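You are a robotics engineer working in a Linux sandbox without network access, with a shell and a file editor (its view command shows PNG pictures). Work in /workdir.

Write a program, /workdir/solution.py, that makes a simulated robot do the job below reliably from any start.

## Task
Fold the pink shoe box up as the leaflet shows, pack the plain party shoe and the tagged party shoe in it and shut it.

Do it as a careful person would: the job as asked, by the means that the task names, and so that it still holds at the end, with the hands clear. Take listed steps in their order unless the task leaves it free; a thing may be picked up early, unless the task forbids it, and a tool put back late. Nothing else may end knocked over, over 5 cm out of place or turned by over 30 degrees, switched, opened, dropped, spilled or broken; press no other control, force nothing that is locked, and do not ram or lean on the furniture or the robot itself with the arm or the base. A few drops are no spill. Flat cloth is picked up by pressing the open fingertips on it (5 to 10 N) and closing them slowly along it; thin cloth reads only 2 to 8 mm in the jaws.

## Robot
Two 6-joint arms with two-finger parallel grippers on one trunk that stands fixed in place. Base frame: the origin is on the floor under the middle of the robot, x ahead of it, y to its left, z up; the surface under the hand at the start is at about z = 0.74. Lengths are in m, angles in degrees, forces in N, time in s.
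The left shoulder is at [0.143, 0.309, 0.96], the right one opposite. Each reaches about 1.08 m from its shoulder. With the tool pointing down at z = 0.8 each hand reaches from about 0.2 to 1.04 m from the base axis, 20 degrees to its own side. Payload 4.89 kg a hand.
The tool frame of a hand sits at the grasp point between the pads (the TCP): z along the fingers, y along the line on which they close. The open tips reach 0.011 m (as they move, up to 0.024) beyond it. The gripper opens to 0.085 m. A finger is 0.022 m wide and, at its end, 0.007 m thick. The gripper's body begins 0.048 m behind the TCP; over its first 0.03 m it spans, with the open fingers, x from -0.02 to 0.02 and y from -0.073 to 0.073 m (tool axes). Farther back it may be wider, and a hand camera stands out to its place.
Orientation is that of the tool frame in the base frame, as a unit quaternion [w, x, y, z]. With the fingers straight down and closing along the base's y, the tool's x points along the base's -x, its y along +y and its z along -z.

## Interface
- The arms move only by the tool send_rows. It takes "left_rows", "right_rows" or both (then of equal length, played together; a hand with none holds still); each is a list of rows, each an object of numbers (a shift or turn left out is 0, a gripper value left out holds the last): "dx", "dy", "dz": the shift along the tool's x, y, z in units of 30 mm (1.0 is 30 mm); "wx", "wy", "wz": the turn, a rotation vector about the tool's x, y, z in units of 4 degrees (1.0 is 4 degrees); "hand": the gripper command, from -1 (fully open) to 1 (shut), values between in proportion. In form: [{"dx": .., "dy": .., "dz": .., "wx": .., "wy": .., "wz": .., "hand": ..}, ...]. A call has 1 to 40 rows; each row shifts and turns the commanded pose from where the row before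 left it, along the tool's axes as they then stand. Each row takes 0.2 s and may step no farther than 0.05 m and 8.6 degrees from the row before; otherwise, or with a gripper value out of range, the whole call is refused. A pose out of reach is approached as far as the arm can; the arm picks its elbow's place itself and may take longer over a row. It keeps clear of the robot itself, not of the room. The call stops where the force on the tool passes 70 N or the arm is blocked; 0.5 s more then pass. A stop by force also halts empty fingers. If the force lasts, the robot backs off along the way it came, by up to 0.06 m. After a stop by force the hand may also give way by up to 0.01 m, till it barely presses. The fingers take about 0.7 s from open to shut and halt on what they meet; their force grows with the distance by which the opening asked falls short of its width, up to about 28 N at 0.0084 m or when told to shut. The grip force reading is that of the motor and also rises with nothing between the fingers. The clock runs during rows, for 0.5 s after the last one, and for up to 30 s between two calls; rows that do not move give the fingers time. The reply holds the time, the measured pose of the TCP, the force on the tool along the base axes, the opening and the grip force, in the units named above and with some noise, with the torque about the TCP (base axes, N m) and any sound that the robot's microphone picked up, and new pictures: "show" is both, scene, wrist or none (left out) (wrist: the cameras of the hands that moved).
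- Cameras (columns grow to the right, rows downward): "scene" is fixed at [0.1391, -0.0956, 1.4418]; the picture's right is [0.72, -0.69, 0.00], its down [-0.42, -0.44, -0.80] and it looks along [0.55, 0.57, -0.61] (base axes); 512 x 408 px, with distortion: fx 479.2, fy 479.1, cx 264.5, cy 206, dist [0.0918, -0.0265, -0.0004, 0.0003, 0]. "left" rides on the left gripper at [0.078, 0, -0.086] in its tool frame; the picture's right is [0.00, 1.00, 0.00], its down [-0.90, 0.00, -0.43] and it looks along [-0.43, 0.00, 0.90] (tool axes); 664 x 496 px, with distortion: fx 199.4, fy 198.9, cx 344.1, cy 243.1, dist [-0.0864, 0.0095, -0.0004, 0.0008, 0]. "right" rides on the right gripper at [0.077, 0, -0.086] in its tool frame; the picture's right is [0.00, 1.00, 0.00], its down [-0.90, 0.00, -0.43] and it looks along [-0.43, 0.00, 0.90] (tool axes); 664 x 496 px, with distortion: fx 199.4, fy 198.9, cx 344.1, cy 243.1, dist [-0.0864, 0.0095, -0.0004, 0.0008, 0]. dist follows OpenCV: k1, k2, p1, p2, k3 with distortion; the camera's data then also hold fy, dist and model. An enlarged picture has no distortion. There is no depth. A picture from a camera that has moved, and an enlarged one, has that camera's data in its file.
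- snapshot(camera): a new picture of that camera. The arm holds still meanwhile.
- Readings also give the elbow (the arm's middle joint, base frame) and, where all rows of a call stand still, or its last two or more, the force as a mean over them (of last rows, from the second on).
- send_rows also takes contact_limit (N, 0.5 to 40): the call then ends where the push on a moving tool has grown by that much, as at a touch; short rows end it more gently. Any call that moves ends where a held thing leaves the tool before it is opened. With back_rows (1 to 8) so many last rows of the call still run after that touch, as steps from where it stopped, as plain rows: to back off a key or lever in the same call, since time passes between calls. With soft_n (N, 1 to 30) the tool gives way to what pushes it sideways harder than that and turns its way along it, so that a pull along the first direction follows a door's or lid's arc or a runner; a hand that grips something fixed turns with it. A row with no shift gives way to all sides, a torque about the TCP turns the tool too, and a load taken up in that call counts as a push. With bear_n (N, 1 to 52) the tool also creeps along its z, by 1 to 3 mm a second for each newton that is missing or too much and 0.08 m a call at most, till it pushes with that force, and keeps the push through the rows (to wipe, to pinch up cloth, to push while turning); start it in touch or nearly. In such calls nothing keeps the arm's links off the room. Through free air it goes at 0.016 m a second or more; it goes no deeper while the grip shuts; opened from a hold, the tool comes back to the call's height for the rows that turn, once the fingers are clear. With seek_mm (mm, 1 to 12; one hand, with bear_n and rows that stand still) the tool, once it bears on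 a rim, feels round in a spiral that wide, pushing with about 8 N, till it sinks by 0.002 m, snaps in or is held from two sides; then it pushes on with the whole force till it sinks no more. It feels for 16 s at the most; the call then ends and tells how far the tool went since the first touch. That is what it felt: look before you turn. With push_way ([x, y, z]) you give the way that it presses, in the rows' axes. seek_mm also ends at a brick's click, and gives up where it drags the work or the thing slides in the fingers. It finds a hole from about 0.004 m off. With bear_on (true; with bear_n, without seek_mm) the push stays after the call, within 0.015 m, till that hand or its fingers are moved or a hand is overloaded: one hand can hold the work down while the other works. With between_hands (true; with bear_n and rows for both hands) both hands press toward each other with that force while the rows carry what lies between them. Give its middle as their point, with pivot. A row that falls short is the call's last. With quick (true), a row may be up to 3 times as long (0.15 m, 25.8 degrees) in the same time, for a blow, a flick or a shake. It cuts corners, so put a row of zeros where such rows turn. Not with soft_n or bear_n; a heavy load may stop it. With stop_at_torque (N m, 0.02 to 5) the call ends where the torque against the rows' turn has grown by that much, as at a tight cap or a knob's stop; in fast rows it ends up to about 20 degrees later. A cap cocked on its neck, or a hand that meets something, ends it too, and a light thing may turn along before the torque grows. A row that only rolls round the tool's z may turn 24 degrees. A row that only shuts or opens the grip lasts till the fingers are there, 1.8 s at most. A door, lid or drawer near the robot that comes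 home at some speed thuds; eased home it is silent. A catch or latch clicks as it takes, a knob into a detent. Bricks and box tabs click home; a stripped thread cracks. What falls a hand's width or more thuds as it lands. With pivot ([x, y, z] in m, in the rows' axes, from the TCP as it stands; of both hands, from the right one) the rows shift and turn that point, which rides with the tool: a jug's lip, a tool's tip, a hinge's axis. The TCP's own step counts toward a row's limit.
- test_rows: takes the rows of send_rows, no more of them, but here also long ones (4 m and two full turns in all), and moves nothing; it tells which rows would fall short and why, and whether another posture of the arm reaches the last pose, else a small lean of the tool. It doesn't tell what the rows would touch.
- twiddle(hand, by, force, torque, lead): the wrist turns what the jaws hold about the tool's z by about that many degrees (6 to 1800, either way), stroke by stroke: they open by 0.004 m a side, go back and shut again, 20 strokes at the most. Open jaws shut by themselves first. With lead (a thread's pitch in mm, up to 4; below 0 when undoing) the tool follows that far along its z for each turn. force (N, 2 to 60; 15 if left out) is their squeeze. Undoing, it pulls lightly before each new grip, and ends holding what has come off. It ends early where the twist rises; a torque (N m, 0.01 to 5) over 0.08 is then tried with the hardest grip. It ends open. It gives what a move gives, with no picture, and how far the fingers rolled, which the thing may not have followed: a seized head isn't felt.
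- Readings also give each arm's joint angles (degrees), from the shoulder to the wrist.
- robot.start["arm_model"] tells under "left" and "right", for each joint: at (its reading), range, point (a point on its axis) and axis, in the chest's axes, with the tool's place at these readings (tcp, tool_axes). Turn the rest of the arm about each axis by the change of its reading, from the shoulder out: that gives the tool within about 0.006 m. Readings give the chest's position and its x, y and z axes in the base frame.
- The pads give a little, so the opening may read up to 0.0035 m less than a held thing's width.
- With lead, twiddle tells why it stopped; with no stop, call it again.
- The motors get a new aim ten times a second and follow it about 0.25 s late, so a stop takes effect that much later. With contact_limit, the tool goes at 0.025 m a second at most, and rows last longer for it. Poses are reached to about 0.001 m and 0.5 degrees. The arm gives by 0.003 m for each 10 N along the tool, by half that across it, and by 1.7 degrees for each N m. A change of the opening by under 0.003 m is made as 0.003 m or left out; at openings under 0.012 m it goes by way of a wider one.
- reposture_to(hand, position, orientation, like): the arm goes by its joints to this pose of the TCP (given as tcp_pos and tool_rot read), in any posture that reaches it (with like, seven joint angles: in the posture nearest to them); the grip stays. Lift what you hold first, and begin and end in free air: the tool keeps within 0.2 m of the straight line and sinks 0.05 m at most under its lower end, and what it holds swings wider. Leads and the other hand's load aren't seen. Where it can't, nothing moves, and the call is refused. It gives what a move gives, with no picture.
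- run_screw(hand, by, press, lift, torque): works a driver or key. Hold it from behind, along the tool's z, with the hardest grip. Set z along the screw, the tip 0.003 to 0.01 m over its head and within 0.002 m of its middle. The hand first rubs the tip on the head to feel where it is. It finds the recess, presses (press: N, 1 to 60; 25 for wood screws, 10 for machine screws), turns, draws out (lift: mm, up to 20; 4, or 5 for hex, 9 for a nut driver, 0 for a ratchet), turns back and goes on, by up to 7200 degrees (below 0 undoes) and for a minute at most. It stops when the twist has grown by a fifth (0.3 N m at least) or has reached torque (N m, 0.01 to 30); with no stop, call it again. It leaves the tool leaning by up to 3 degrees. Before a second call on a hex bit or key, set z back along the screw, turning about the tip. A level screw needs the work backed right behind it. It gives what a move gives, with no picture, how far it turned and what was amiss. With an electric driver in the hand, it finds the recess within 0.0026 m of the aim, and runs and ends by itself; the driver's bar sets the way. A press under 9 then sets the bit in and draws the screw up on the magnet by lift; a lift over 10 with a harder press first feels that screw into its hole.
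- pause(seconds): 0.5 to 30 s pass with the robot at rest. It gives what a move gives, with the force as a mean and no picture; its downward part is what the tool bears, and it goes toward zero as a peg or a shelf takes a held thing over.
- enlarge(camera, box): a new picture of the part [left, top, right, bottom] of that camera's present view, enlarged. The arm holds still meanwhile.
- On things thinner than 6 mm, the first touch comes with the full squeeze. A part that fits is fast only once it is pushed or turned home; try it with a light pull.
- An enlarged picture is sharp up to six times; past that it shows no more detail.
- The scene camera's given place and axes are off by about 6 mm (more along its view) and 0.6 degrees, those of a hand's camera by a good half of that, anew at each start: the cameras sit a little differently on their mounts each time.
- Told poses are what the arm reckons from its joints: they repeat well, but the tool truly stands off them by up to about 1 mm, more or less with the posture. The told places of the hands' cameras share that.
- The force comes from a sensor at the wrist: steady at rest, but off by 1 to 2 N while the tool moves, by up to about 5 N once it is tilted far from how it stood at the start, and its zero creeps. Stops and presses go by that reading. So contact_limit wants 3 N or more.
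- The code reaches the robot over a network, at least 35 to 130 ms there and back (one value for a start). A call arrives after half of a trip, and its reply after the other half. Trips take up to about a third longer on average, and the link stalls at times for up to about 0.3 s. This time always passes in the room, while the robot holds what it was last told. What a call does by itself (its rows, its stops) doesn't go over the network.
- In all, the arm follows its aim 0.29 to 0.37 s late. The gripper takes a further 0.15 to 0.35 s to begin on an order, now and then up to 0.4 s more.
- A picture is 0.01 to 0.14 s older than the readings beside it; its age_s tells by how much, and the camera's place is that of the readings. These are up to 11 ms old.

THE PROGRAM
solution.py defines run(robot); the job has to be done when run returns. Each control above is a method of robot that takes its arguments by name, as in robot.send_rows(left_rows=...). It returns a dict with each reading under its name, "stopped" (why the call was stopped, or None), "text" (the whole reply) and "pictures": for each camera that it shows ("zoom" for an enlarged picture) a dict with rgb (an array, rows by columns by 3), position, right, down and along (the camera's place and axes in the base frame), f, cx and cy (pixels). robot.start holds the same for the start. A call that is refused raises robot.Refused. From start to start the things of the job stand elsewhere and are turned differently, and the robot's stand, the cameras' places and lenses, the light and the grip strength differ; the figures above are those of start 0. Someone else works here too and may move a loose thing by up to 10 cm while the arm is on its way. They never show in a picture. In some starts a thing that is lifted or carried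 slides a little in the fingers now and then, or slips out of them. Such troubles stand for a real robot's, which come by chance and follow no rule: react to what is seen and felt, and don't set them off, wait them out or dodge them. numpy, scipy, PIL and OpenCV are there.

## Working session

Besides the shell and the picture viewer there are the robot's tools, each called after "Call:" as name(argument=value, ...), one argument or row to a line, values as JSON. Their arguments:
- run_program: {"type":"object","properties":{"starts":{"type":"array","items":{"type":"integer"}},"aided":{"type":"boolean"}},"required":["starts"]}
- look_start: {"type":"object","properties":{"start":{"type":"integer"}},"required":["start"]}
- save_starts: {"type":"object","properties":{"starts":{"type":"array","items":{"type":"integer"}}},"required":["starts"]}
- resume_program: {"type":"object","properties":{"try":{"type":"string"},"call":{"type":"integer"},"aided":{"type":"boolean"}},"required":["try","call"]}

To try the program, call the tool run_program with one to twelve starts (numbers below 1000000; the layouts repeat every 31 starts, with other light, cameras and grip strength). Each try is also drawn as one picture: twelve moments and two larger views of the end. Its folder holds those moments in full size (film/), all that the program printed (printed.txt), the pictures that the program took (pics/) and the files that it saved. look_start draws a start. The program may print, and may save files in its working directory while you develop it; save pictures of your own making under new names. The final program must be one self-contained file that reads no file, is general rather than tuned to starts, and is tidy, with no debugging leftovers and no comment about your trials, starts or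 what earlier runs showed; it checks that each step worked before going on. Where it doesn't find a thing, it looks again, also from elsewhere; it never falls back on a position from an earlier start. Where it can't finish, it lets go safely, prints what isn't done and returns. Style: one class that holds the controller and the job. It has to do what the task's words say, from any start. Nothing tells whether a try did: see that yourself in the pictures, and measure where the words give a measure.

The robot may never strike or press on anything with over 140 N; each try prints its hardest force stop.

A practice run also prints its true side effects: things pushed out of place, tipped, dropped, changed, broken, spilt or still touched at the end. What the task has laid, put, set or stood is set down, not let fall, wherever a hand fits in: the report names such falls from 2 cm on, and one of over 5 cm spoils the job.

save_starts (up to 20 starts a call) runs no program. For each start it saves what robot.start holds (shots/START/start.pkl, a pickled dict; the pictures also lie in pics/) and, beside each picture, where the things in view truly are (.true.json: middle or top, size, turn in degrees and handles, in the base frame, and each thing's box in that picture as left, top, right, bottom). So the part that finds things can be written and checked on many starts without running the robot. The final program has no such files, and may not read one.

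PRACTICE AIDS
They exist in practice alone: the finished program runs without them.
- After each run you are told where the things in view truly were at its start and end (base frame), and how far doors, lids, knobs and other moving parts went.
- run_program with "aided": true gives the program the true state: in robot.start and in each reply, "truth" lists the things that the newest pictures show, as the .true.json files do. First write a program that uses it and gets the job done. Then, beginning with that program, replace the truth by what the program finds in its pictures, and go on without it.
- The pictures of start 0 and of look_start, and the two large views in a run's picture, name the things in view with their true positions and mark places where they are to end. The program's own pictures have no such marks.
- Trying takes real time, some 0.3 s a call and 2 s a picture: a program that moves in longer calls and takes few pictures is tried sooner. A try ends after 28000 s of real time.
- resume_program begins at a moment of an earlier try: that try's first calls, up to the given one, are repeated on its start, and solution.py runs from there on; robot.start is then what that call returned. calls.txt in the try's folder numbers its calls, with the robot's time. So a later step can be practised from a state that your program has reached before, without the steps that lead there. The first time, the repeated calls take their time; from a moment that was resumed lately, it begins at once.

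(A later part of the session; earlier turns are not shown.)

```bash
cd /workdir/dev; cat vision.py
```

```text
#TOP
def mirrored(half):
    return half + [(u, -v) for u, v in half[::-1]]


def dotted(outline, spacing):
    """Points along a polygon, its corners among them, and the way out of it at each."""
    corners = np.array([(u, v, 0.0) for u, v in outline])
    points, outs, winding = [], [], np.cross(corners, np.roll(corners, -1, 0)).sum(0)
    for a, b in zip(corners, np.roll(corners, -1, 0)):
        count = max(1, round(np.linalg.norm(b - a) / spacing))
        points += [*np.linspace(a, b, count, endpoint=False)]
        outs += [unit(np.cross(b - a, winding))] * count
    return np.array(points), np.array(outs)


def blank():
    """For each panel of the flat blank: its parent, a point of its crease, the way out from there, its outline."""
    panels = {
        'base': (None, (0, 0), U, mirrored([(-69, 108.3), (69, 108.3)])),
        'front': ('base', (-69, 0), -U, mirrored([(-123, 5), (-132, 11), (-132, 105), (-69, 105)])),
        'back': ('base', (69, 0), U, mirrored([(69, 105), (132, 105)])),
        'lid': ('back', (132, 0), U, mirrored([(132, 97), (266.7, 97)])),
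        'tuck': ('lid', (266.7, 0), U, mirrored([(266.7, 92), (304, 92), (317.5, 85.5), (323, 72)]))}
    ear = [(71, 105), (71, 165), (75, 169), (113.5, 169), (126.5, 145), (130, 105)]
    wing = [(134.5, 97), (139, 111), (149.5, 124.5), (166, 137.5), (190, 150), (240, 150), (259.5, 97)]
    inner = [(66.3, 178.2), (63.2, 238), (50, 238), (48, 240.8), (24, 240.8), (22, 238)]
    for side, h in HAND.items():
        for name, parent, crease, outline in (
                ('front ear', 'front', 105, [(-u, v) for u, v in ear]),
                ('back ear', 'back', 105, ear),
                ('wing', 'lid', 97, wing),
                ('outer', 'base', 108.3, [(-70.5, 108.3), (-70.5, 171.5), (70.5, 171.5), (70.5, 108.3)]),
                ('top', h + ' outer', 171.5, [(-67, 171.5), (-67, 178.2), (67, 178.2), (67, 171.5)]),
                ('inner', h + ' top', 178.2, inner + [(-u, v) for u, v in inner[::-1]])):
            panels[f'{h} {name}'] = parent, (0, side * crease), side * V, [(u, side * v) for u, v in outline]
    return panels


def shoe():
    """Points of a shoe that stands on the origin with its toe along x: on its stuffing, on its upper and round it."""
    edge, outs = dotted(mirrored([(-82, 11), (-67, 21), (-13, 21), (10, 26), (42, 29), (70, 21), (85, 9)]), 9)
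    height = np.interp(edge[:, :1], (-83, -50, 20, 83), (36, 31, 28, 10)) * Z
    toe = [(x, y, 45 - 0.42 * x) for x in (48, 57, 66, 75) for y in (-12, -4, 4, 12)]
    return {'stuffing': np.array([*product((-70, -61, -52, -43, -34, -27, 15, 22), (-10, -3, 3, 10), [33])]),
            'upper': np.vstack([toe, [(31, y, 30) for y in (-12, -7, 7, 12)], (edge - 3 * outs + 0.7 * height)[::2]]),
            'ring': np.vstack([edge + 4 * outs, edge + 3 * outs + height])}


def sample(image, at):
    at = np.float32(at)
    return cv2.remap(image, at[..., 0], at[..., 1], cv2.INTER_LINEAR)


def climb(score, state, steps, rounds=3):
    """The nearest best of a score, sought along each key with ever shorter steps."""
    best = score(state)
    for scale in 0.5 ** np.arange(rounds):
        for _ in range(15):
            before = best
            for key, step in steps.items():
                for way in (step, -step):
                    trial = {**state, key: state[key] + way * scale}
                    value = score(trial)
                    if value > best:
                        best, state = value, trial
                        break
            if best == before:
                break
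    return state


PANELS, SHOE = blank(), shoe()
EDGES = {name: dotted(panel[3], 5) for name, panel in PANELS.items()}
STARTS = np.cumsum([len(points) for points, _ in EDGES.values()])[:-1]
EARS = np.concatenate([['ear' in name] * len(points) for name, (points, _) in EDGES.items()])


#CLASS
class Vision(Core):
    # Seeing

    def view(self, h, picture):
        """A hand camera's picture with the maps that tell card, table, shoe and gripper apart.

        The grey gripper at the foot of each picture gives the camera's colour cast. For finding edges, what is burnt
        out to white is given the card's hue.
        """
        view = {key: np.array(value) for key, value in picture.items() if key != 'model'}
        sharp = np.float32(picture['rgb'])
        soft = cv2.GaussianBlur(sharp, (0, 0), 1) + 6
        red, green, blue = np.log(soft).transpose(2, 0, 1)
        light, tint, warmth = soft.mean(2), red + blue - 2 * green, red - blue
        self.greys[h].append(np.median(warmth[-50:, 300:390]))
        warmth -= np.median(self.greys[h])
        pink, glare = (tint > 0.19) & (light > 55), soft.max(2) > 257
        table = (tint < 0.12) & (warmth > 0.22) & (light > 35)
        plain = pink | table | (light < 56) & np.where(tint < 0.12, warmth * light > 13, tint * light > 10)
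        clear, spread = np.pad(np.ones_like(light)[3:-3, 3:-3], 3), 1.6 * self.width(h)
        slot = 10 + 130 * (spread > 50)
        finger = vec((20 + spread, 10), (60 + spread, 55), (260 + spread, 170), (250 + spread, 270), (0, 270),
                     (0, slot), (0.3 * spread, slot), (0.4 * spread, 10))
        for side in HAND:
            cv2.fillPoly(clear, [np.int32(finger * (side, 1) + (view['cx'], view['cy']))], 0)
        ground = cv2.GaussianBlur(np.float32(np.dstack([plain | glare, plain & ~glare])), (0, 0), 1)
        evidence = np.select([pink, table, glare | (light < 55)], [1, -1, 0], -0.3)
        cut = cv2.morphologyEx(red - green, cv2.MORPH_BLACKHAT, np.ones((7, 7))) - 2.5 / light
        cut = np.clip(cut, 0, 0.08) * (light > 0.8 * cv2.blur(light, (9, 9))) * clear
        burnt = np.clip((sharp[..., 2] - 236) / 16, 0, 1)
        magenta = np.maximum(sharp @ np.float32([1, -2, 1]), 200 * burnt - 100)
        burnt = cv2.GaussianBlur(burnt, (0, 0), 1)
        return dict(view, hand=h, tint=np.maximum(tint, 0.8 * burnt - 0.4), light=light, magenta=magenta, burnt=burnt,
                    clear=clear, fair=clear * ~glare, cut=cut, evidence=np.float32(evidence * clear),
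                    maps=np.dstack([np.log(light), ground]))

    def snap(self, h):
        return self.view(h, self.robot.snapshot(camera=h)['pictures'][h])

    def see(self, state, view, points):
        """Where points of the base frame lie in a picture, whose camera sits on its mount as the state has it."""
        mount = vec(*(state.get((view['hand'], i), 0) for i in range(6)))
        axes = np.column_stack([view['right'], view['down'], view['along']])
        local = ((points - 1000 * view['position']) @ axes - mount[:3]) @ cv2.Rodrigues(np.radians(mount[3:]))[0]
        x, y = np.moveaxis(np.clip(local[..., :2] / np.maximum(local[..., 2:], 1), -4, 4), -1, 0)
        k1, k2, p1, p2, k3 = view['dist']
        r2 = x * x + y * y
        g = 1 + r2 * (k1 + r2 * (k2 + r2 * k3))
        x, y = x * g + 2 * p1 * x * y + p2 * (r2 + 2 * x * x), y * g + p1 * (r2 + 2 * y * y) + 2 * p2 * x * y
        return np.stack([view['f'] * x + view['cx'], view['fy'] * y + view['cy']], -1)

    def shape(self, state):
        """The points along the edges of all panels, with the panel's normal and the way out at each."""
        frames = {None: (turn(Z, state['angle']), vec(state['x'], state['y'], TABLE + 1.3))}
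        parts = []
        for name, (parent, crease, out, _) in PANELS.items():
            axes, origin = frames[parent]
            folded = axes @ turn(vec(out[1], -out[0], 0), state[name])
            frames[name] = axes, origin = folded, origin + (axes - folded)[:, :2] @ crease
            points, outs = EDGES[name]
            parts.append([points @ axes.T + origin, np.tile(axes[:, 2], (len(points), 1)), outs @ axes.T])
        return np.concatenate(parts, 1)

    def faces(self, state, view, points, normals):
        """The pixels of the points, taken on that face of the card which looks toward the camera."""
        side = np.sign(((1000 * view['position'] - points) * normals).sum(1, keepdims=True))
        return self.see(state, view, points + 1.3 * side * normals)

    def silhouette(self, view, pixels):
        mask = np.zeros(view['light'].shape, np.uint8)
        for outline in np.split(np.int32(np.round(8 * pixels)), STARTS):
            cv2.fillPoly(mask, [outline], 1, shift=3)
        return mask

    def overlap(self, state, views):
        """How well the box covers what is pink in the pictures, and its ears' edges the grey strips of cut card."""
        points, normals, _ = self.shape(state)
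        total = 0
        for view in views:
            pixels = self.faces(state, view, points, normals)
            mask = self.silhouette(view, pixels)
            total += cv2.mean(view['evidence'], mask)[0] * cv2.countNonZero(mask)
            total += 300 * sample(view['cut'], pixels[None, EARS]).sum()
        return total

    def excess(self, state, view):
        """How many pink pixels lie close beyond the box's outline."""
        points, normals, _ = self.shape(state)
        mask = self.silhouette(view, self.faces(state, view, points, normals))
        beyond = cv2.distanceTransform(1 - mask, cv2.DIST_L2, 3)
        return ((beyond > 2.5) & (beyond < 12) & (view['evidence'] > 0)).sum()

    def match(self, state, view, reach):
        """The outline points where the card is seen to end, their pixels and normals, and how many should be seen."""
        points, normals, outs = self.shape(state)
        pixels, ahead, beyond = (self.faces(state, view, points + step, normals)
                                 for step in (0, np.cross(normals, outs), outs))
        across = (ahead - pixels)[:, ::-1] * (1, -1)
        across /= np.linalg.norm(across, axis=1, keepdims=True) + 1e-9
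        across *= np.sign(((beyond - pixels) * across).sum(1, keepdims=True))
        near = pixels[:, None] + vec(-2.5, 2.5, 4)[:, None] * across[:, None]
        due = (sample(self.silhouette(view, pixels), near) == (1, 0, 0)).all(1)
        due &= sample(view['maps'][..., 1] * view['clear'], near)[:, 0] > 0.5
        due &= sample(view['burnt'], near)[:, 2] < 0.3
        offsets = np.arange(-reach - 3, reach + 3.1, 0.5)
        magenta, tint, light = (sample(view[key], pixels[:, None] + offsets[:, None] * across[:, None])
                                for key in ('magenta', 'tint', 'light'))
        fall = (magenta[:, 4:-8] + magenta[:, 5:-7] - magenta[:, 7:-5] - magenta[:, 8:-4]) / (light[:, :-12] + 1)
        fall *= (tint[:, :-12] > 0.14) & (tint[:, 12:] < 0.55 * tint[:, :-12])
        fall *= (light[:, :-12] > 45) & (light[:, 12:] > 0)
        offsets = offsets[6:-6]
        peak = offsets[np.argmax(fall * (1 - 0.4 * np.abs(offsets) / reach), 1)]
        weights = np.maximum(fall - 0.5 * fall.max(1, keepdims=True), 0) * (np.abs(offsets - peak[:, None]) < 2)
        found = np.flatnonzero(due & (fall.max(1) > 0.15) & (weights.sum(1) > 0) & (np.abs(peak) < reach))
        offset = weights[found] @ offsets / weights[found].sum(1)
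        return found, pixels[found] + offset[:, None] * across[found], across[found], due.sum()

    def refine(self, state, views, spread):
        """Fit the outline to the edges seen; spread tells how far each free key may be off.

        Returns the state, and for each picture how many outline points lie on an edge and how many should.
        """
        spread = {**spread, **{(view['hand'], 'blur'): 0.5 for view in views}}
        sigma, first = vec(*spread.values()), vec(*(state.get(key, 0) for key in spread))
        x = first.copy()
        for reach in (9, 6, 4, 3, 3):
            matches = [self.match(state, view, reach) for view in views]

            def misfit(x):
                trial = {**state, **dict(zip(spread, x))}
                points, normals, _ = self.shape(trial)
                return [((self.faces(trial, view, points[found], normals[found]) - pixels) * across).sum(1)
                        + trial[view['hand'], 'blur'] for view, (found, pixels, across, _) in zip(views, matches)]
            errors = np.concatenate(misfit(x))
            slopes = np.column_stack([(np.concatenate(misfit(x + step)) - errors) * 20
                                      for step in 0.05 * np.eye(len(x))])
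            change = np.zeros(len(x))
            for _ in range(5):
                weighted = slopes.T / (2 + 2 * ((errors + slopes @ change) / (0.25 * reach)) ** 2)
                change = -np.linalg.solve(weighted @ slopes + np.diag(sigma ** -2),
                                          weighted @ errors + (x - first) / sigma ** 2)
            x += change
            state = {**state, **dict(zip(spread, x))}
        return state, np.array([((np.abs(errors) < 1.2).sum(), due) for errors, (*_, due) in zip(misfit(x), matches)])

    def locate(self, views, scans=(), wide=False):
        """The box's state that fits the pictures, with the named panels tried at all angles, or None."""
        def score(state):
            return self.overlap(state, views) - 0.5 * sum(abs(state[name] - self.state[name]) for name in PANELS)
        steps = dict(x=16, y=16, angle=6)
        offsets = [(u, v, a) for u in (-70, 0, 70) for v in (-70, 0, 70) for a in (-25, 0, 25)] if wide else [(0, 0, 0)]
        trials = [{**self.state, **{key: self.state[key] + d for key, d in zip(PLACE, offset)}} for offset in offsets]
        state = max((climb(score, trial, steps, 2) for trial in trials), key=score)
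        for _ in range(2):
            for name in scans:
                angles = range(-60, 133, 4) if 'ear' in name else range(0, 121 if name in ('front', 'back') else 91, 3)
                state = max([state] + [{**state, name: angle} for angle in angles], key=score)
            state = climb(score, state, {**steps, **dict.fromkeys(sorted(self.loose), 8)})
        state, counts = self.refine(state, views, {**dict.fromkeys(PLACE, 10), **dict.fromkeys(sorted(self.loose), 5)})
        seen, due = counts.sum(0)
        self.note(views, scans, state, counts)
        return state if seen > max(130, 0.45 * due) else None

    def look(self, *scans):
        """Find the box anew with the hands that are free; where that fails, look from other places."""
        free = [h for h in HANDS if h not in self.busy]
        for nudge in (vec(-40, 0, 40), vec(80, 0, 0), vec(-40, 0, -40), None):
            views = [self.snap(h) for h in free]
            state = self.locate(views, scans) or self.locate(views, scans, wide=True)
            if state:
                self.state = state
                return views
            if nudge is None:
                raise RuntimeError('the box cannot be made out')
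            for h in free:
                self.shift(h, nudge, wait=2)

    def shoe_pixels(self, view, places, points):
        """Where points of a shoe lie in a picture, for each place (x, y, z of its sole's middle, heading, pitch)."""
        axes = Rotation.from_euler('ZY', places[:, 3:], degrees=True).inv().as_matrix()
        return self.see(self.state, view, points @ axes + places[:, None, :3])

    def shoe_score(self, views, places, quorum, stride=1):
        """How well a shoe fits the pictures at each place: light stuffing, a dark upper, card or table round it.

        A place that is in view in fewer pictures than the quorum scores less.
        """
        total = count = 0
        for view in views:
            clear = view['clear'].copy()
            if self.packed is not None:
                pixels = self.shoe_pixels(view, self.in_base([self.packed]), SHOE['ring'])
                cv2.fillConvexPoly(clear, cv2.convexHull(np.int32(pixels)), 0)
            means, weight = [], 1
            for points in SHOE.values():
                at = self.shoe_pixels(view, places, points[::stride])
                seen = sample(clear, at)[..., None] + 1e-4
                means.append((sample(view['maps'], at) * seen).sum(1).T / seen.sum((1, 2)))
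                weight = np.minimum(weight, np.clip(2.5 * seen.mean((1, 2)) - 1, 0, 1))
            stuffing, upper, ring = means
            fit = np.clip(stuffing[0] - upper[0], -1, 1.1) + 1.4 * ring[1] - 1.2 * upper[1] - stuffing[2]
            total, count = total + weight * fit, count + weight
        return total / np.maximum(count, quorum)

    def fit_shoe(self, views, places, quorum, askew):
        """The best score and its place, searched from the places given; only a shoe askew may rise and pitch."""
        both = (-1, 0, 1)
        off_level = both if askew else [0]
        scores = np.concatenate([self.shoe_score(views, part, quorum, 3)
                                 for part in np.array_split(places, len(places) // 5000 + 1)])
        steps = np.array([*product(both, both, off_level, both, off_level)]) * (1, 1, 1, 0.8, 0.8)
        places = places[np.argsort(scores)[-24:]]
        for size in (8, 8, 4, 4, 4, 2, 2, 1, 1):
            trials = places[:, None] + size * steps
            scores = self.shoe_score(views, trials.reshape(-1, 5), quorum).reshape(len(places), -1)
            places = trials[range(len(places)), scores.argmax(1)]
        return scores.max(), places[scores.max(1).argmax()]

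    def find_shoe(self, views, places, least):
        """The place at which a shoe fits best, or None; one that stands on its sole is preferred."""
        raised = places[:, 2] > TABLE + 5
        quorum = 0.75 * len(views) if raised.any() else 0.7
        fits = {askew: self.fit_shoe(views, places[raised == askew], quorum, askew) for askew in set(raised)}
        score, place = fits[max(fits, key=lambda askew: fits[askew][0] - 0.2 * askew)]
        self.note_shoe(views, score, place)
        return place if score > least else None

    def slip(self, h, place):
        """How far toward its toe a shoe in the hand lies from a place, told by where its stuffing begins.

        The glossy heel before it is dark, or mirrors the ground.
        """
        view, line = self.snap(h), np.array([*product(range(-140, 30), (-5, 0, 5), [33])])
        maps = sample(view['maps'], self.shoe_pixels(view, self.in_base([place]), line))
        light, ground, plain = maps.reshape(-1, 3, 3).mean(1).T
        paper = light - plain
        heel = np.where(light > 1, np.minimum(light + 0.5 * ground, paper + 0.4), 9)
        steps = {x - 64: paper[x + 2:x + 32].mean() - heel[x - 14:x - 2].mean() for x in range(14, 138)}
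        best = max(steps, key=steps.get); self.note_slip(h, view, place, best, steps[best])
        return best if steps[best] > 1 else 0

    def in_base(self, places):
        places = np.array(places, float)
        return np.column_stack([places[:, :3] @ self.axes.T + self.origin, places[:, 3:] + (self.state['angle'], 0)])

    def in_box(self, place):
        return vec(*(place[:3] - self.origin) @ self.axes, wrap(place[3] - self.state['angle']), place[4])

    def survey(self, views):
        """Find the edges of the table, as distances from the blank along the table's own axes."""
        way = np.arange(-700, 700, 5.0)
        grid = np.dstack([*np.meshgrid(way, way), np.zeros((len(way),) * 2)])
        votes = sum(sample(view['fair'] * (view['maps'][..., 2] - 0.5), self.see(self.state, view, grid + self.origin))
                    for view in views)

        def score(edges):
            u, v, _ = np.moveaxis(grid @ turn(Z, edges['angle']), -1, 0)
            depth = np.min([u - edges['front'], edges['back'] - u, v - edges['right'], edges['left'] - v], 0)
            return (np.clip(depth / 5 + 0.5, 0, 1) * votes).sum()
        edges = dict(angle=self.state['angle'], front=-120, back=300, left=300, right=-300)
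        for _ in range(2):
            edges = climb(score, edges, {**dict.fromkeys(edges, 32), 'angle': 6}, 4)
        self.table = dict(edges, origin=self.origin, axes=turn(Z, edges['angle']))

    def spot_shoe(self, side, views, least):
        """Seek a shoe all over the table on a side of the box, and keep its place in mind; returns it, or None."""
        table = self.table
        ahead = np.arange(table['front'] + 40, table['back'] - 100, 16)
        across = np.arange(table['right'] + 40, table['left'] - 30, 16)
        spots = np.array([*product(ahead, across, [0])]) @ table['axes'].T + table['origin']
        u, v, _ = ((spots - self.origin) @ self.axes).T
        spots = spots[side * v > np.where(u > 160, 40, 120)]
        places = [(*spot, heading, 0) for spot in spots for heading in range(0, 360, 20)]
        place = self.find_shoe(views, np.array([*places, self.shoes.get(side, places[0])]), least)
        if place is not None:
            self.shoes[side] = place
        return place

    def find_blank(self, views):
        """The blank's rough place, tried from all over the reach of the arms."""
        def score(state):
            return self.overlap(state, views)
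        trials = sorted(({**self.state, 'x': x, 'y': y, 'angle': a} for x in range(400, 900, 80)
                         for y in range(-480, 561, 80) for a in range(-90, 91, 30)), key=score)
        return max((climb(score, trial, dict(x=32, y=32, angle=12), 4) for trial in trials[-6:]), key=score)

    def calibrate(self):
        """Find the blank, and from it how the hand cameras truly sit on their mounts; then the table and the shoes."""
        mounts = {(h, i): sigma for h in HANDS for i, sigma in enumerate((2, 2, 5, 0.3, 0.3, 0.3))}
        views = [self.view(h, self.now['pictures'][h]) for h in HANDS]
        for _ in range(3):
            self.state = self.find_blank(views)
            self.park(1, -1)
            views = [self.snap(h) for h in HANDS]
            self.state = self.find_blank(views)
            for side, h in HAND.items():
                for azimuth in (100, 180, 260):
                    axes = tool(camera=azimuth - self.state['angle'])
                    tip = vec(50, 60 * side, 180) - 60 * axes[:, 0]
                    self.move({h: self.viewpoint(side, tip, axes)}, wait=2, strict=False)
                    views.append(self.snap(h))
                self.park(side)
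            state, counts = self.refine(self.state, views, {**dict.fromkeys(PLACE, 20), **mounts})
            self.note(views, (), state, counts)
            if (counts[:, 0] > 0.45 * counts[:, 1]).all():
                self.state = state
                self.survey(views)
                for side in HAND:
                    self.spot_shoe(side, views, 0.9)
                return
            views = [self.snap(h) for h in HANDS]
        raise RuntimeError('the flat blank cannot be made out')
```

```bash
cd /workdir/dev; cat mk.py; cat dbg.py; cat t40.py; cat t49.py; cat t50.py; cat probe.txt; cat ed.py
```

```text
"""mk.py [RUN MARK] <<body : builds a dev solution.py"""
import sys,pickle,re
def parts():
    top=cls=''
    for f in ('core','vision','steps'):
        a,b=open(f'/workdir/dev/{f}.py').read().split('#CLASS\n'); top+=a.replace('#TOP\n',''); cls+=b+'\n\n'
    return top,cls
def source(): return ''.join(parts())
if __name__=='__main__':
    import numpy as np
    s=source()+open('/workdir/dev/dbg.py').read()+'class J(Debug, Steps): pass\ndef run(robot):\n    d = J(Spy(robot))\n'
    if len(sys.argv)>2:
        s+=f"    d.__dict__.update(pickle.loads({open(f'/workdir/runs/{sys.argv[1]}/m_{sys.argv[2]}.pkl','rb').read()!r}))\n"
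    body=sys.stdin.read() or "for step in 'calibrate walls right_side left_side shoes_in shut'.split():\n    getattr(d, step)(); d.mark(step)\nprint('DONE')\n"
    s+='    try:\n'+''.join('        '+l+'\n' for l in body.splitlines())+'    except RuntimeError as e:\n        print("FAILED", e); d.mark("failed")\n'
    open('/workdir/solution.py','w').write(s); compile(s,'s','exec')
#END
import pickle
np.set_printoptions(precision=1, suppress=True, linewidth=220)
SHORT = {'front wall': 'front', 'back wall': 'back', 'lid': 'lid', 'tuck flap': 'tuck'}
for _h in HANDS:
    SHORT.update({f'{_h} {a}': f'{_h} {b}' for a, b in (('front ear',) * 2, ('back ear',) * 2, ('lid wing', 'wing'), ('outer wall', 'outer'), ('wall top', 'top'), ('inner wall', 'inner'))})
def abbr(n): return ''.join(w[0] for w in n.split()).upper()
import builtins
LOG = open('log.txt', 'w')
def print(*a):
    builtins.print(*a, file=LOG, flush=True)
    t = ' '.join(map(str, a))
    if any(k in t for k in ('FAILED', 'HALTED', 'STOP', 'RETRY', 'DONE')): builtins.print(t[:200])
class Spy:
    def __init__(s, robot): s.r = robot; s.start = robot.start; s.n = 0; s.Refused = robot.Refused; s.truth = {}; s.take(robot.start)
    def take(s, rep):
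        t = rep.get('truth') or []
        for x in (t['things'] if isinstance(t, dict) else t): s.truth[x['name']] = dict(x, n=s.n)
    def __getattr__(s, k):
        f = getattr(s.r, k)
        def g(**kw):
            out = f(**kw); s.n += 1; s.take(out); return out
        return g
class Debug:
    verbose = False; angs = False
    def fresh(s): return {k: t for k, t in s.robot.truth.items() if t['n'] >= s.robot.n - 1}
    def true_state(s):
        out = {}
        for k, t in s.fresh().items():
            if k == 'pink shoe box': out.update(x=1000 * t['centre'][0], y=1000 * t['centre'][1], angle=t['yaw'] + 90)
            elif k[14:] in SHORT and 'now' in t: out[SHORT[k[14:]]] = t['now']
        return out
    def view(s, h, picture):
        v = super().view(h, picture); v['raw'] = picture; v['width'] = s.width(h); return v
    def keep(s, views, **kw):
        raw = [(v['hand'], v.get('width', 85), dict(v['raw'], rgb=cv2.imencode('.png', v['raw']['rgb'])[1])) for v in views]
        pickle.dump(dict(views=raw, prior=s.state, loose=s.loose, busy=s.busy, table=s.table, shoes=s.shoes, packed=s.packed, greys=s.greys, truth=s.true_state(), things=s.fresh(), **kw), open(f"{'s' if 'place' in kw else 'b'}_{s.robot.n:03d}.pkl", 'wb'))
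    def note(s, views, scans, state, counts):
        t = s.true_state(); out = f'[{s.robot.n}] look {counts[:, 0].sum()}/{counts[:, 1].sum()} min{(counts[:, 0] / (counts[:, 1] + 1)).min():.2f}'
        out += f" d{s.axes.T[:2, :2] @ vec(state['x'] - s.state['x'], state['y'] - s.state['y'])}"
        if 'x' in t: out += f" ERR{s.axes.T[:2, :2] @ vec(state['x'] - t['x'], state['y'] - t['y'])} {state['angle'] - t['angle']:.1f}"
        out += ''.join(f" {abbr(k)}={state[k]:.0f}" + (f'({t[k]:.0f})' if k in t else '') for k in sorted(s.loose | set(scans)) if k in scans or abs(state[k] - t.get(k, state[k])) > 8)
        print(' '.join(out.split())); s.keep(views, scans=scans, state=state)
    def note_shoe(s, views, score, place):
        out = f'[{s.robot.n}] shoe {score:.2f} {s.in_box(place)}'
        for k, t in s.fresh().items():
            e = turn(Z, t['yaw']).T @ (place[:3] + turn(Z, place[3]) @ turn(V, place[4]) @ (20 * Z) - 1000 * vec(*t['centre'])) if 'party shoe' in k else None
            if e is not None and np.abs(e).max() < 50: out += f" ERR{k[:5]}{e} {wrap(place[3] - t['yaw']):.0f} t{t['tilt']}"
        print(' '.join(out.split())); s.keep(views, place=place)
    def note_slip(s, h, view, place, best, score):
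        pl = s.in_base([place])[0]; out = f'[{s.robot.n}] slip {best} {score:.2f}'
        for k, t in s.fresh().items():
            e = turn(Z, pl[3]).T @ (1000 * vec(*t['centre']) - pl[:3]) if 'party shoe' in k else None
            if e is not None and np.abs(e).max() < 70 and abs(e[1]) < 30: out += f" TRUE{e} t{t['tilt']}"
        print(out); s.keep([view], place=pl, slip=best)
    def move(s, paths, *a, tag='', **kw):
        n = s.clicks
        if 'front' in s.table:
            for h, ps in paths.items():
                side = 1 if h == 'left' else -1; worst = (999,)
                for p, R, _ in ps if isinstance(ps, list) else [ps]:
                    W = p - 242 * R[:, 2]; x, y, _ = W - vec(60, 420 * side, 0)
                    o = turn(Z, np.degrees(np.arctan2(y, x) + side * np.arcsin(134 / np.hypot(x, y)))) @ V
                    w = (W + 100 * unit(np.cross(o, R[:, 2])) + 127 * side * o - s.table['origin']) @ s.table['axes']
                    beyond = s.table['right'] - w[1]
                    c = s.table['left'] - w[1] if side > 0 else min(max(60 - beyond, w[2] - 64, s.table['front'] + 270 - w[0]), max(240 - beyond, w[2] - 156, s.table['front'] + 270 - w[0]))
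                    worst = min(worst, (round(c), tuple(w.round().tolist())))
                if worst[0] < (70 if side > 0 else 90): print(f'[{s.robot.n}] NEAR {h}', *worst)
        try: super().move(paths, *a, **kw)
        except Halted:
            s.say('HALTED'); raise
        if s.clicks > n: tag += ' CLICK'
        if tag or ((s.now['stopped'] or 'short by' in s.now['text']) and 'contact_limit' not in kw) or s.verbose: s.say(tag, paths)
    def say(s, tag, hs=HANDS):
        out = f"[{s.robot.n}] {tag}"
        for h in hs:
            if s.tip(h)[2] > 260: continue
            e = s.axes.T @ (s.measured(h)[0] - s.aim[h][0])
            out += f" |{h[0]} {s.tip(h).round()} F{s.force(h).round()} w{s.width(h):.1f}" + (f" err{e.round()}" if np.abs(e).max() > 2.5 else '')
        if s.now['stopped']: out += ' STOP ' + str(s.now['stopped'])[8:230]
        for l in s.now['text'].split('\n'):
            if 'sound' in l or 'heard' in l or 'short' in l or 'reach' in l: out += ' ## ' + l[:150]
        print(' '.join(out.replace('. ', ' ').replace('.]', ']').split()))
    def ang(s, tag=''):
        if not s.angs: return
        s.robot.snapshot(camera='scene'); t = s.true_state(); out = ''
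        if 'x' in t: out = f"box{s.axes.T[:2, :2] @ vec(t['x'] - s.state['x'], t['y'] - s.state['y'])} {t['angle'] - s.state['angle']:.0f}"
        print('   T', tag, out, ' '.join(f'{abbr(k)}={v:.0f}' for k, v in sorted(t.items()) if k not in PLACE and abs(v - s.state[k]) > 2.5))
    def achieve(s, step, done, failure):
        def check():
            ok = done()
            if not ok: print(f'[{s.robot.n}] RETRY', failure)
            return ok
        super().achieve(step, check, failure)
    def shoe_truth(s, tag=''):
        print('   S', tag, *[f"{k[:5]}{((1000 * vec(*x['centre']) - s.origin) @ s.axes).round()} h{wrap(x['yaw'] - s.state['angle']):.0f} t{x['tilt']} z{x['foot_top_z']}" for k, x in s.fresh().items() if 'party' in k])
    def heights(s):
        if not s.angs: return
        s.robot.snapshot(camera='scene'); t = s.fresh()
        print('   H', *[f"{abbr(k[14:]) or 'base'}{((1000 * vec(*x['centre']) - s.origin) @ s.axes).round()}{x.get('now', '')}" for k, x in t.items() if k[14:] in ('', 'tuck flap', 'lid', 'right lid wing', 'front wall', 'back wall', 'left inner wall') and 'pink' in k], f'w{s.width("left"):.1f}')
    def mark(s, tag):
        print(f'=== {tag} [{s.robot.n}] t={s.now["clock"]:.0f}')
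        pickle.dump(dict(state=s.state, loose=s.loose, busy=s.busy, table=s.table, shoes=s.shoes, packed=s.packed, greys=s.greys), open(f'm_{tag}.pkl', 'wb'))
"replay the calibration of an unaided run offline"
from data import *
import os,json
def replay(run):
    f=f'/workdir/runs/{run}/cal.pkl'
    v=Off(); v.state=dict.fromkeys(PLACE+tuple(PANELS),0.0); v.loose=set(); v.busy=set(); v.shoes={}; v.packed=None
    if os.path.exists(f): v.__dict__.update(pickle.load(open(f,'rb'))); return v
    names=sorted(n[:-4] for n in os.listdir(f'/workdir/runs/{run}/pics') if n.endswith('png') and 'scene' not in n)
    for n in names[:2]: pic(v,run,n,85)
    views=[pic(v,run,n) for n in names[2:10]]
    v.state=v.find_blank(views[:2])
    mounts = {(h, i): sigma for h in HANDS for i, sigma in enumerate((2, 2, 5, 0.3, 0.3, 0.3))}
    v.state,c=v.refine(v.state,views,{**dict.fromkeys(PLACE,20),**mounts})
    v.survey(views)
    for side in HAND: v.spot_shoe(side,views,0.9); print(side,round(v.score,2),v.got)
    pickle.dump({k:getattr(v,k) for k in ('state','table','shoes','greys')},open(f,'wb'))
    return v
if __name__=='__main__':
    from t36 import parts
    run='121_start424'; v=replay(run); print({k:np.round(x) for k,x in v.table.items() if k!='axes'})
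    v.state.update(x=693,y=-74,angle=-42); ims=[]
    true=vec(669,-492,740,v.shoes[-1][3],0); print('table coords',(true[:3]-v.table['origin'])@v.table['axes'])
    views=[]
    for n in ('363_right','366_right','368_right','370_right'):
        w=pic(v,run,n); v.spot_shoe(-1,[w],1.2); print(n,round(v.score,2),v.got,parts(v,w,v.got))
        if n!='363_right': views.append(w); v.spot_shoe(-1,views,1.2); print('  cum',round(v.score,2),v.got)
        v.find_shoe([w],true[None],0); print('  at true',round(v.score,2),v.got,parts(v,w,v.got))
        ims+=[shoe_im(v,w,v.got,r=50)]
        c=np.int32(v.see(v.state,w,v.got[:3]+20*Z)); ims+=[cv2.resize(np.uint8(255*w['maps'][c[1]-50:c[1]+50,c[0]-50:c[0]+50][...,[1,2,2]]),(400,400))]
    grid(ims,4,300)
"placements for shutting on the near layouts, with the survey off by some mm"
from t18 import *
A=[]; NS['print']=lambda *a,**k: A.append(a) if a[0]=='arrange' else None
rng=np.random.default_rng(0)
for n,M in marks().items():
    if n not in (0,20,24,28,30,5,11): continue
    for i in range(5 if n in (20,24,28,30) else 1):
        T=dict(M['table']); 
        for k in ('left','right','front'): T[k]+=rng.normal()*6*(i>0)
        r=Rec(); d=Plan.__new__(Plan); d.thick=3; Steps.__init__(d,r); d.state.update(x=545,y=330,angle=rng.uniform(-18,8),front=90,back=90) if n not in (5,11) else d.state.update(x=620,y=0,angle=-42); d.table=T; d.out=[]; r.place(d)
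        d.achieve=lambda *a:None; A.clear(); d.shut(); g=place_of(d.state); r.place(d); r.rows.clear(); d.approach=lambda h:d.move(h()); d.fold_tuck(); d.close_lid()
        seq=np.array([[(h[0]-d.origin)@d.axes for h in row] for row in r.rows]),np.array([[d.axes.T@h[1] for h in row] for row in r.rows])
        print(n,g.round(),A[-1][6],fmt(margins(seq,*g,M['table'])))
from kin import *
T=table_of('119_start82')['table']
def seq_at(a):
    r=Rec(); d=Dry.__new__(Dry); d.thick=3; Steps.__init__(d,r); d.state.update(x=600,y=100,angle=a,front=90,back=90); r.place(d); d.park=lambda *s:None; d.fold_tuck(); d.close_lid()
    return d,np.array([[(h[0]-d.origin)@d.axes for h in row] for row in r.rows]),np.array([[d.axes.T@h[1] for h in row] for row in r.rows])
for g in ((545,195,27),(539,198,28),(563,201,-32)):
    d,P,R=seq_at(g[2]); M=[margins((P[i:i+1],R[i:i+1]),*g,T) for i in range(len(P))]
    print(g,[(i,round(M[i]['nearL']),P[i,0].round().tolist(),(100*R[i,0][:,2]).round().tolist()) for i in range(len(M)) if M[i]['nearL']<0][::2])
for a in (20,24,28,32,36,40):
    d,P,R=seq_at(a); P,R=P[12::2],R[12::2]
    for y in (175,200):
        best=max(((min(m['nearL'],m['farR']),x,m) for x in range(500,600,8) for m in [margins((P,R),x,y,a,T,arms=False)]),key=lambda t:t[0]); print(a,y,best[1],fmt(best[2]))
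def long_rows(h, poses):
    p, R = d.aim[h]; out = []
    for q, S, _ in poses:
        out.append(dict(zip(('dx','dy','dz','wx','wy','wz'), [*(R.T @ (q - p) / 30).tolist(), *(Rotation.from_matrix(R.T @ S).as_rotvec(degrees=True) / 4).tolist()]))); p, R = q, S
    return out
def probe(**paths):
    n = max(map(len, paths.values()))
    t = d.robot.test_rows(**{h + '_rows': long_rows(h, p + p[-1:] * (n - len(p))) for h, p in paths.items()})['text']
    m = re.findall(r'(\w)\w+ hand would fall short.*?\(row (\d+): (.*?); short by ([\d.]+)', t)
    return '+'.join(f"{h}{r}{'B' if 'body' in w else 'A' if 'other' in w else 'J' if 'joint' in w else '?'}{1000 * float(s):.0f}" for h, r, w, s in m) or 'ok'
S={f:open(f'/workdir/dev/{f}.py').read() for f in ('core','vision','steps')}
def R(a,b):
    hits=[f for f in S if a in S[f]]
    assert len(hits)==1 and S[hits[0]].count(a)==1,(a,hits)
    S[hits[0]]=S[hits[0]].replace(a,b)
def save():
    for f in S: open(f'/workdir/dev/{f}.py','w').write(S[f])
```

```bash
cd /workdir; ls runs/122_start431; sed -n 55,95p runs/122_start431/calls.txt | cut -c1-260; cat runs/122_start431/printed.txt | head -40
```

```text
calls.txt
film
film.png
pics
printed.txt
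solution.py
55 109.7 s send_rows
56 112.6 s send_rows
57 114.1 s send_rows
58 115.4 s send_rows
59 118.9 s send_rows
60 118.9 s snapshot
61 119.0 s snapshot
62 122.9 s send_rows
63 122.9 s snapshot
64 123.0 s snapshot
65 125.0 s send_rows
66 127.1 s send_rows
67 130.4 s send_rows
68 133.9 s send_rows
69 135.7 s send_rows
70 137.2 s send_rows
71 138.8 s send_rows
72 140.0 s send_rows
73 141.6 s send_rows
74 143.1 s send_rows
75 144.8 s send_rows
76 148.3 s send_rows
77 148.3 s snapshot
78 148.5 s snapshot
79 152.4 s send_rows
80 152.4 s snapshot
81 152.5 s snapshot
82 154.1 s send_rows
83 155.6 s send_rows
84 157.1 s send_rows
85 158.4 s send_rows
86 161.9 s send_rows
87 162.0 s snapshot
88 162.1 s snapshot
89 165.9 s send_rows
90 165.9 s snapshot
91 166.0 s snapshot
92 167.6 s send_rows
93 169.1 s send_rows
94 170.6 s send_rows
95 171.9 s send_rows
Stopped: the back wall does not stand. Not done: the front and back walls, the right wall, the left wall, packing the shoes, shutting the lid.
```

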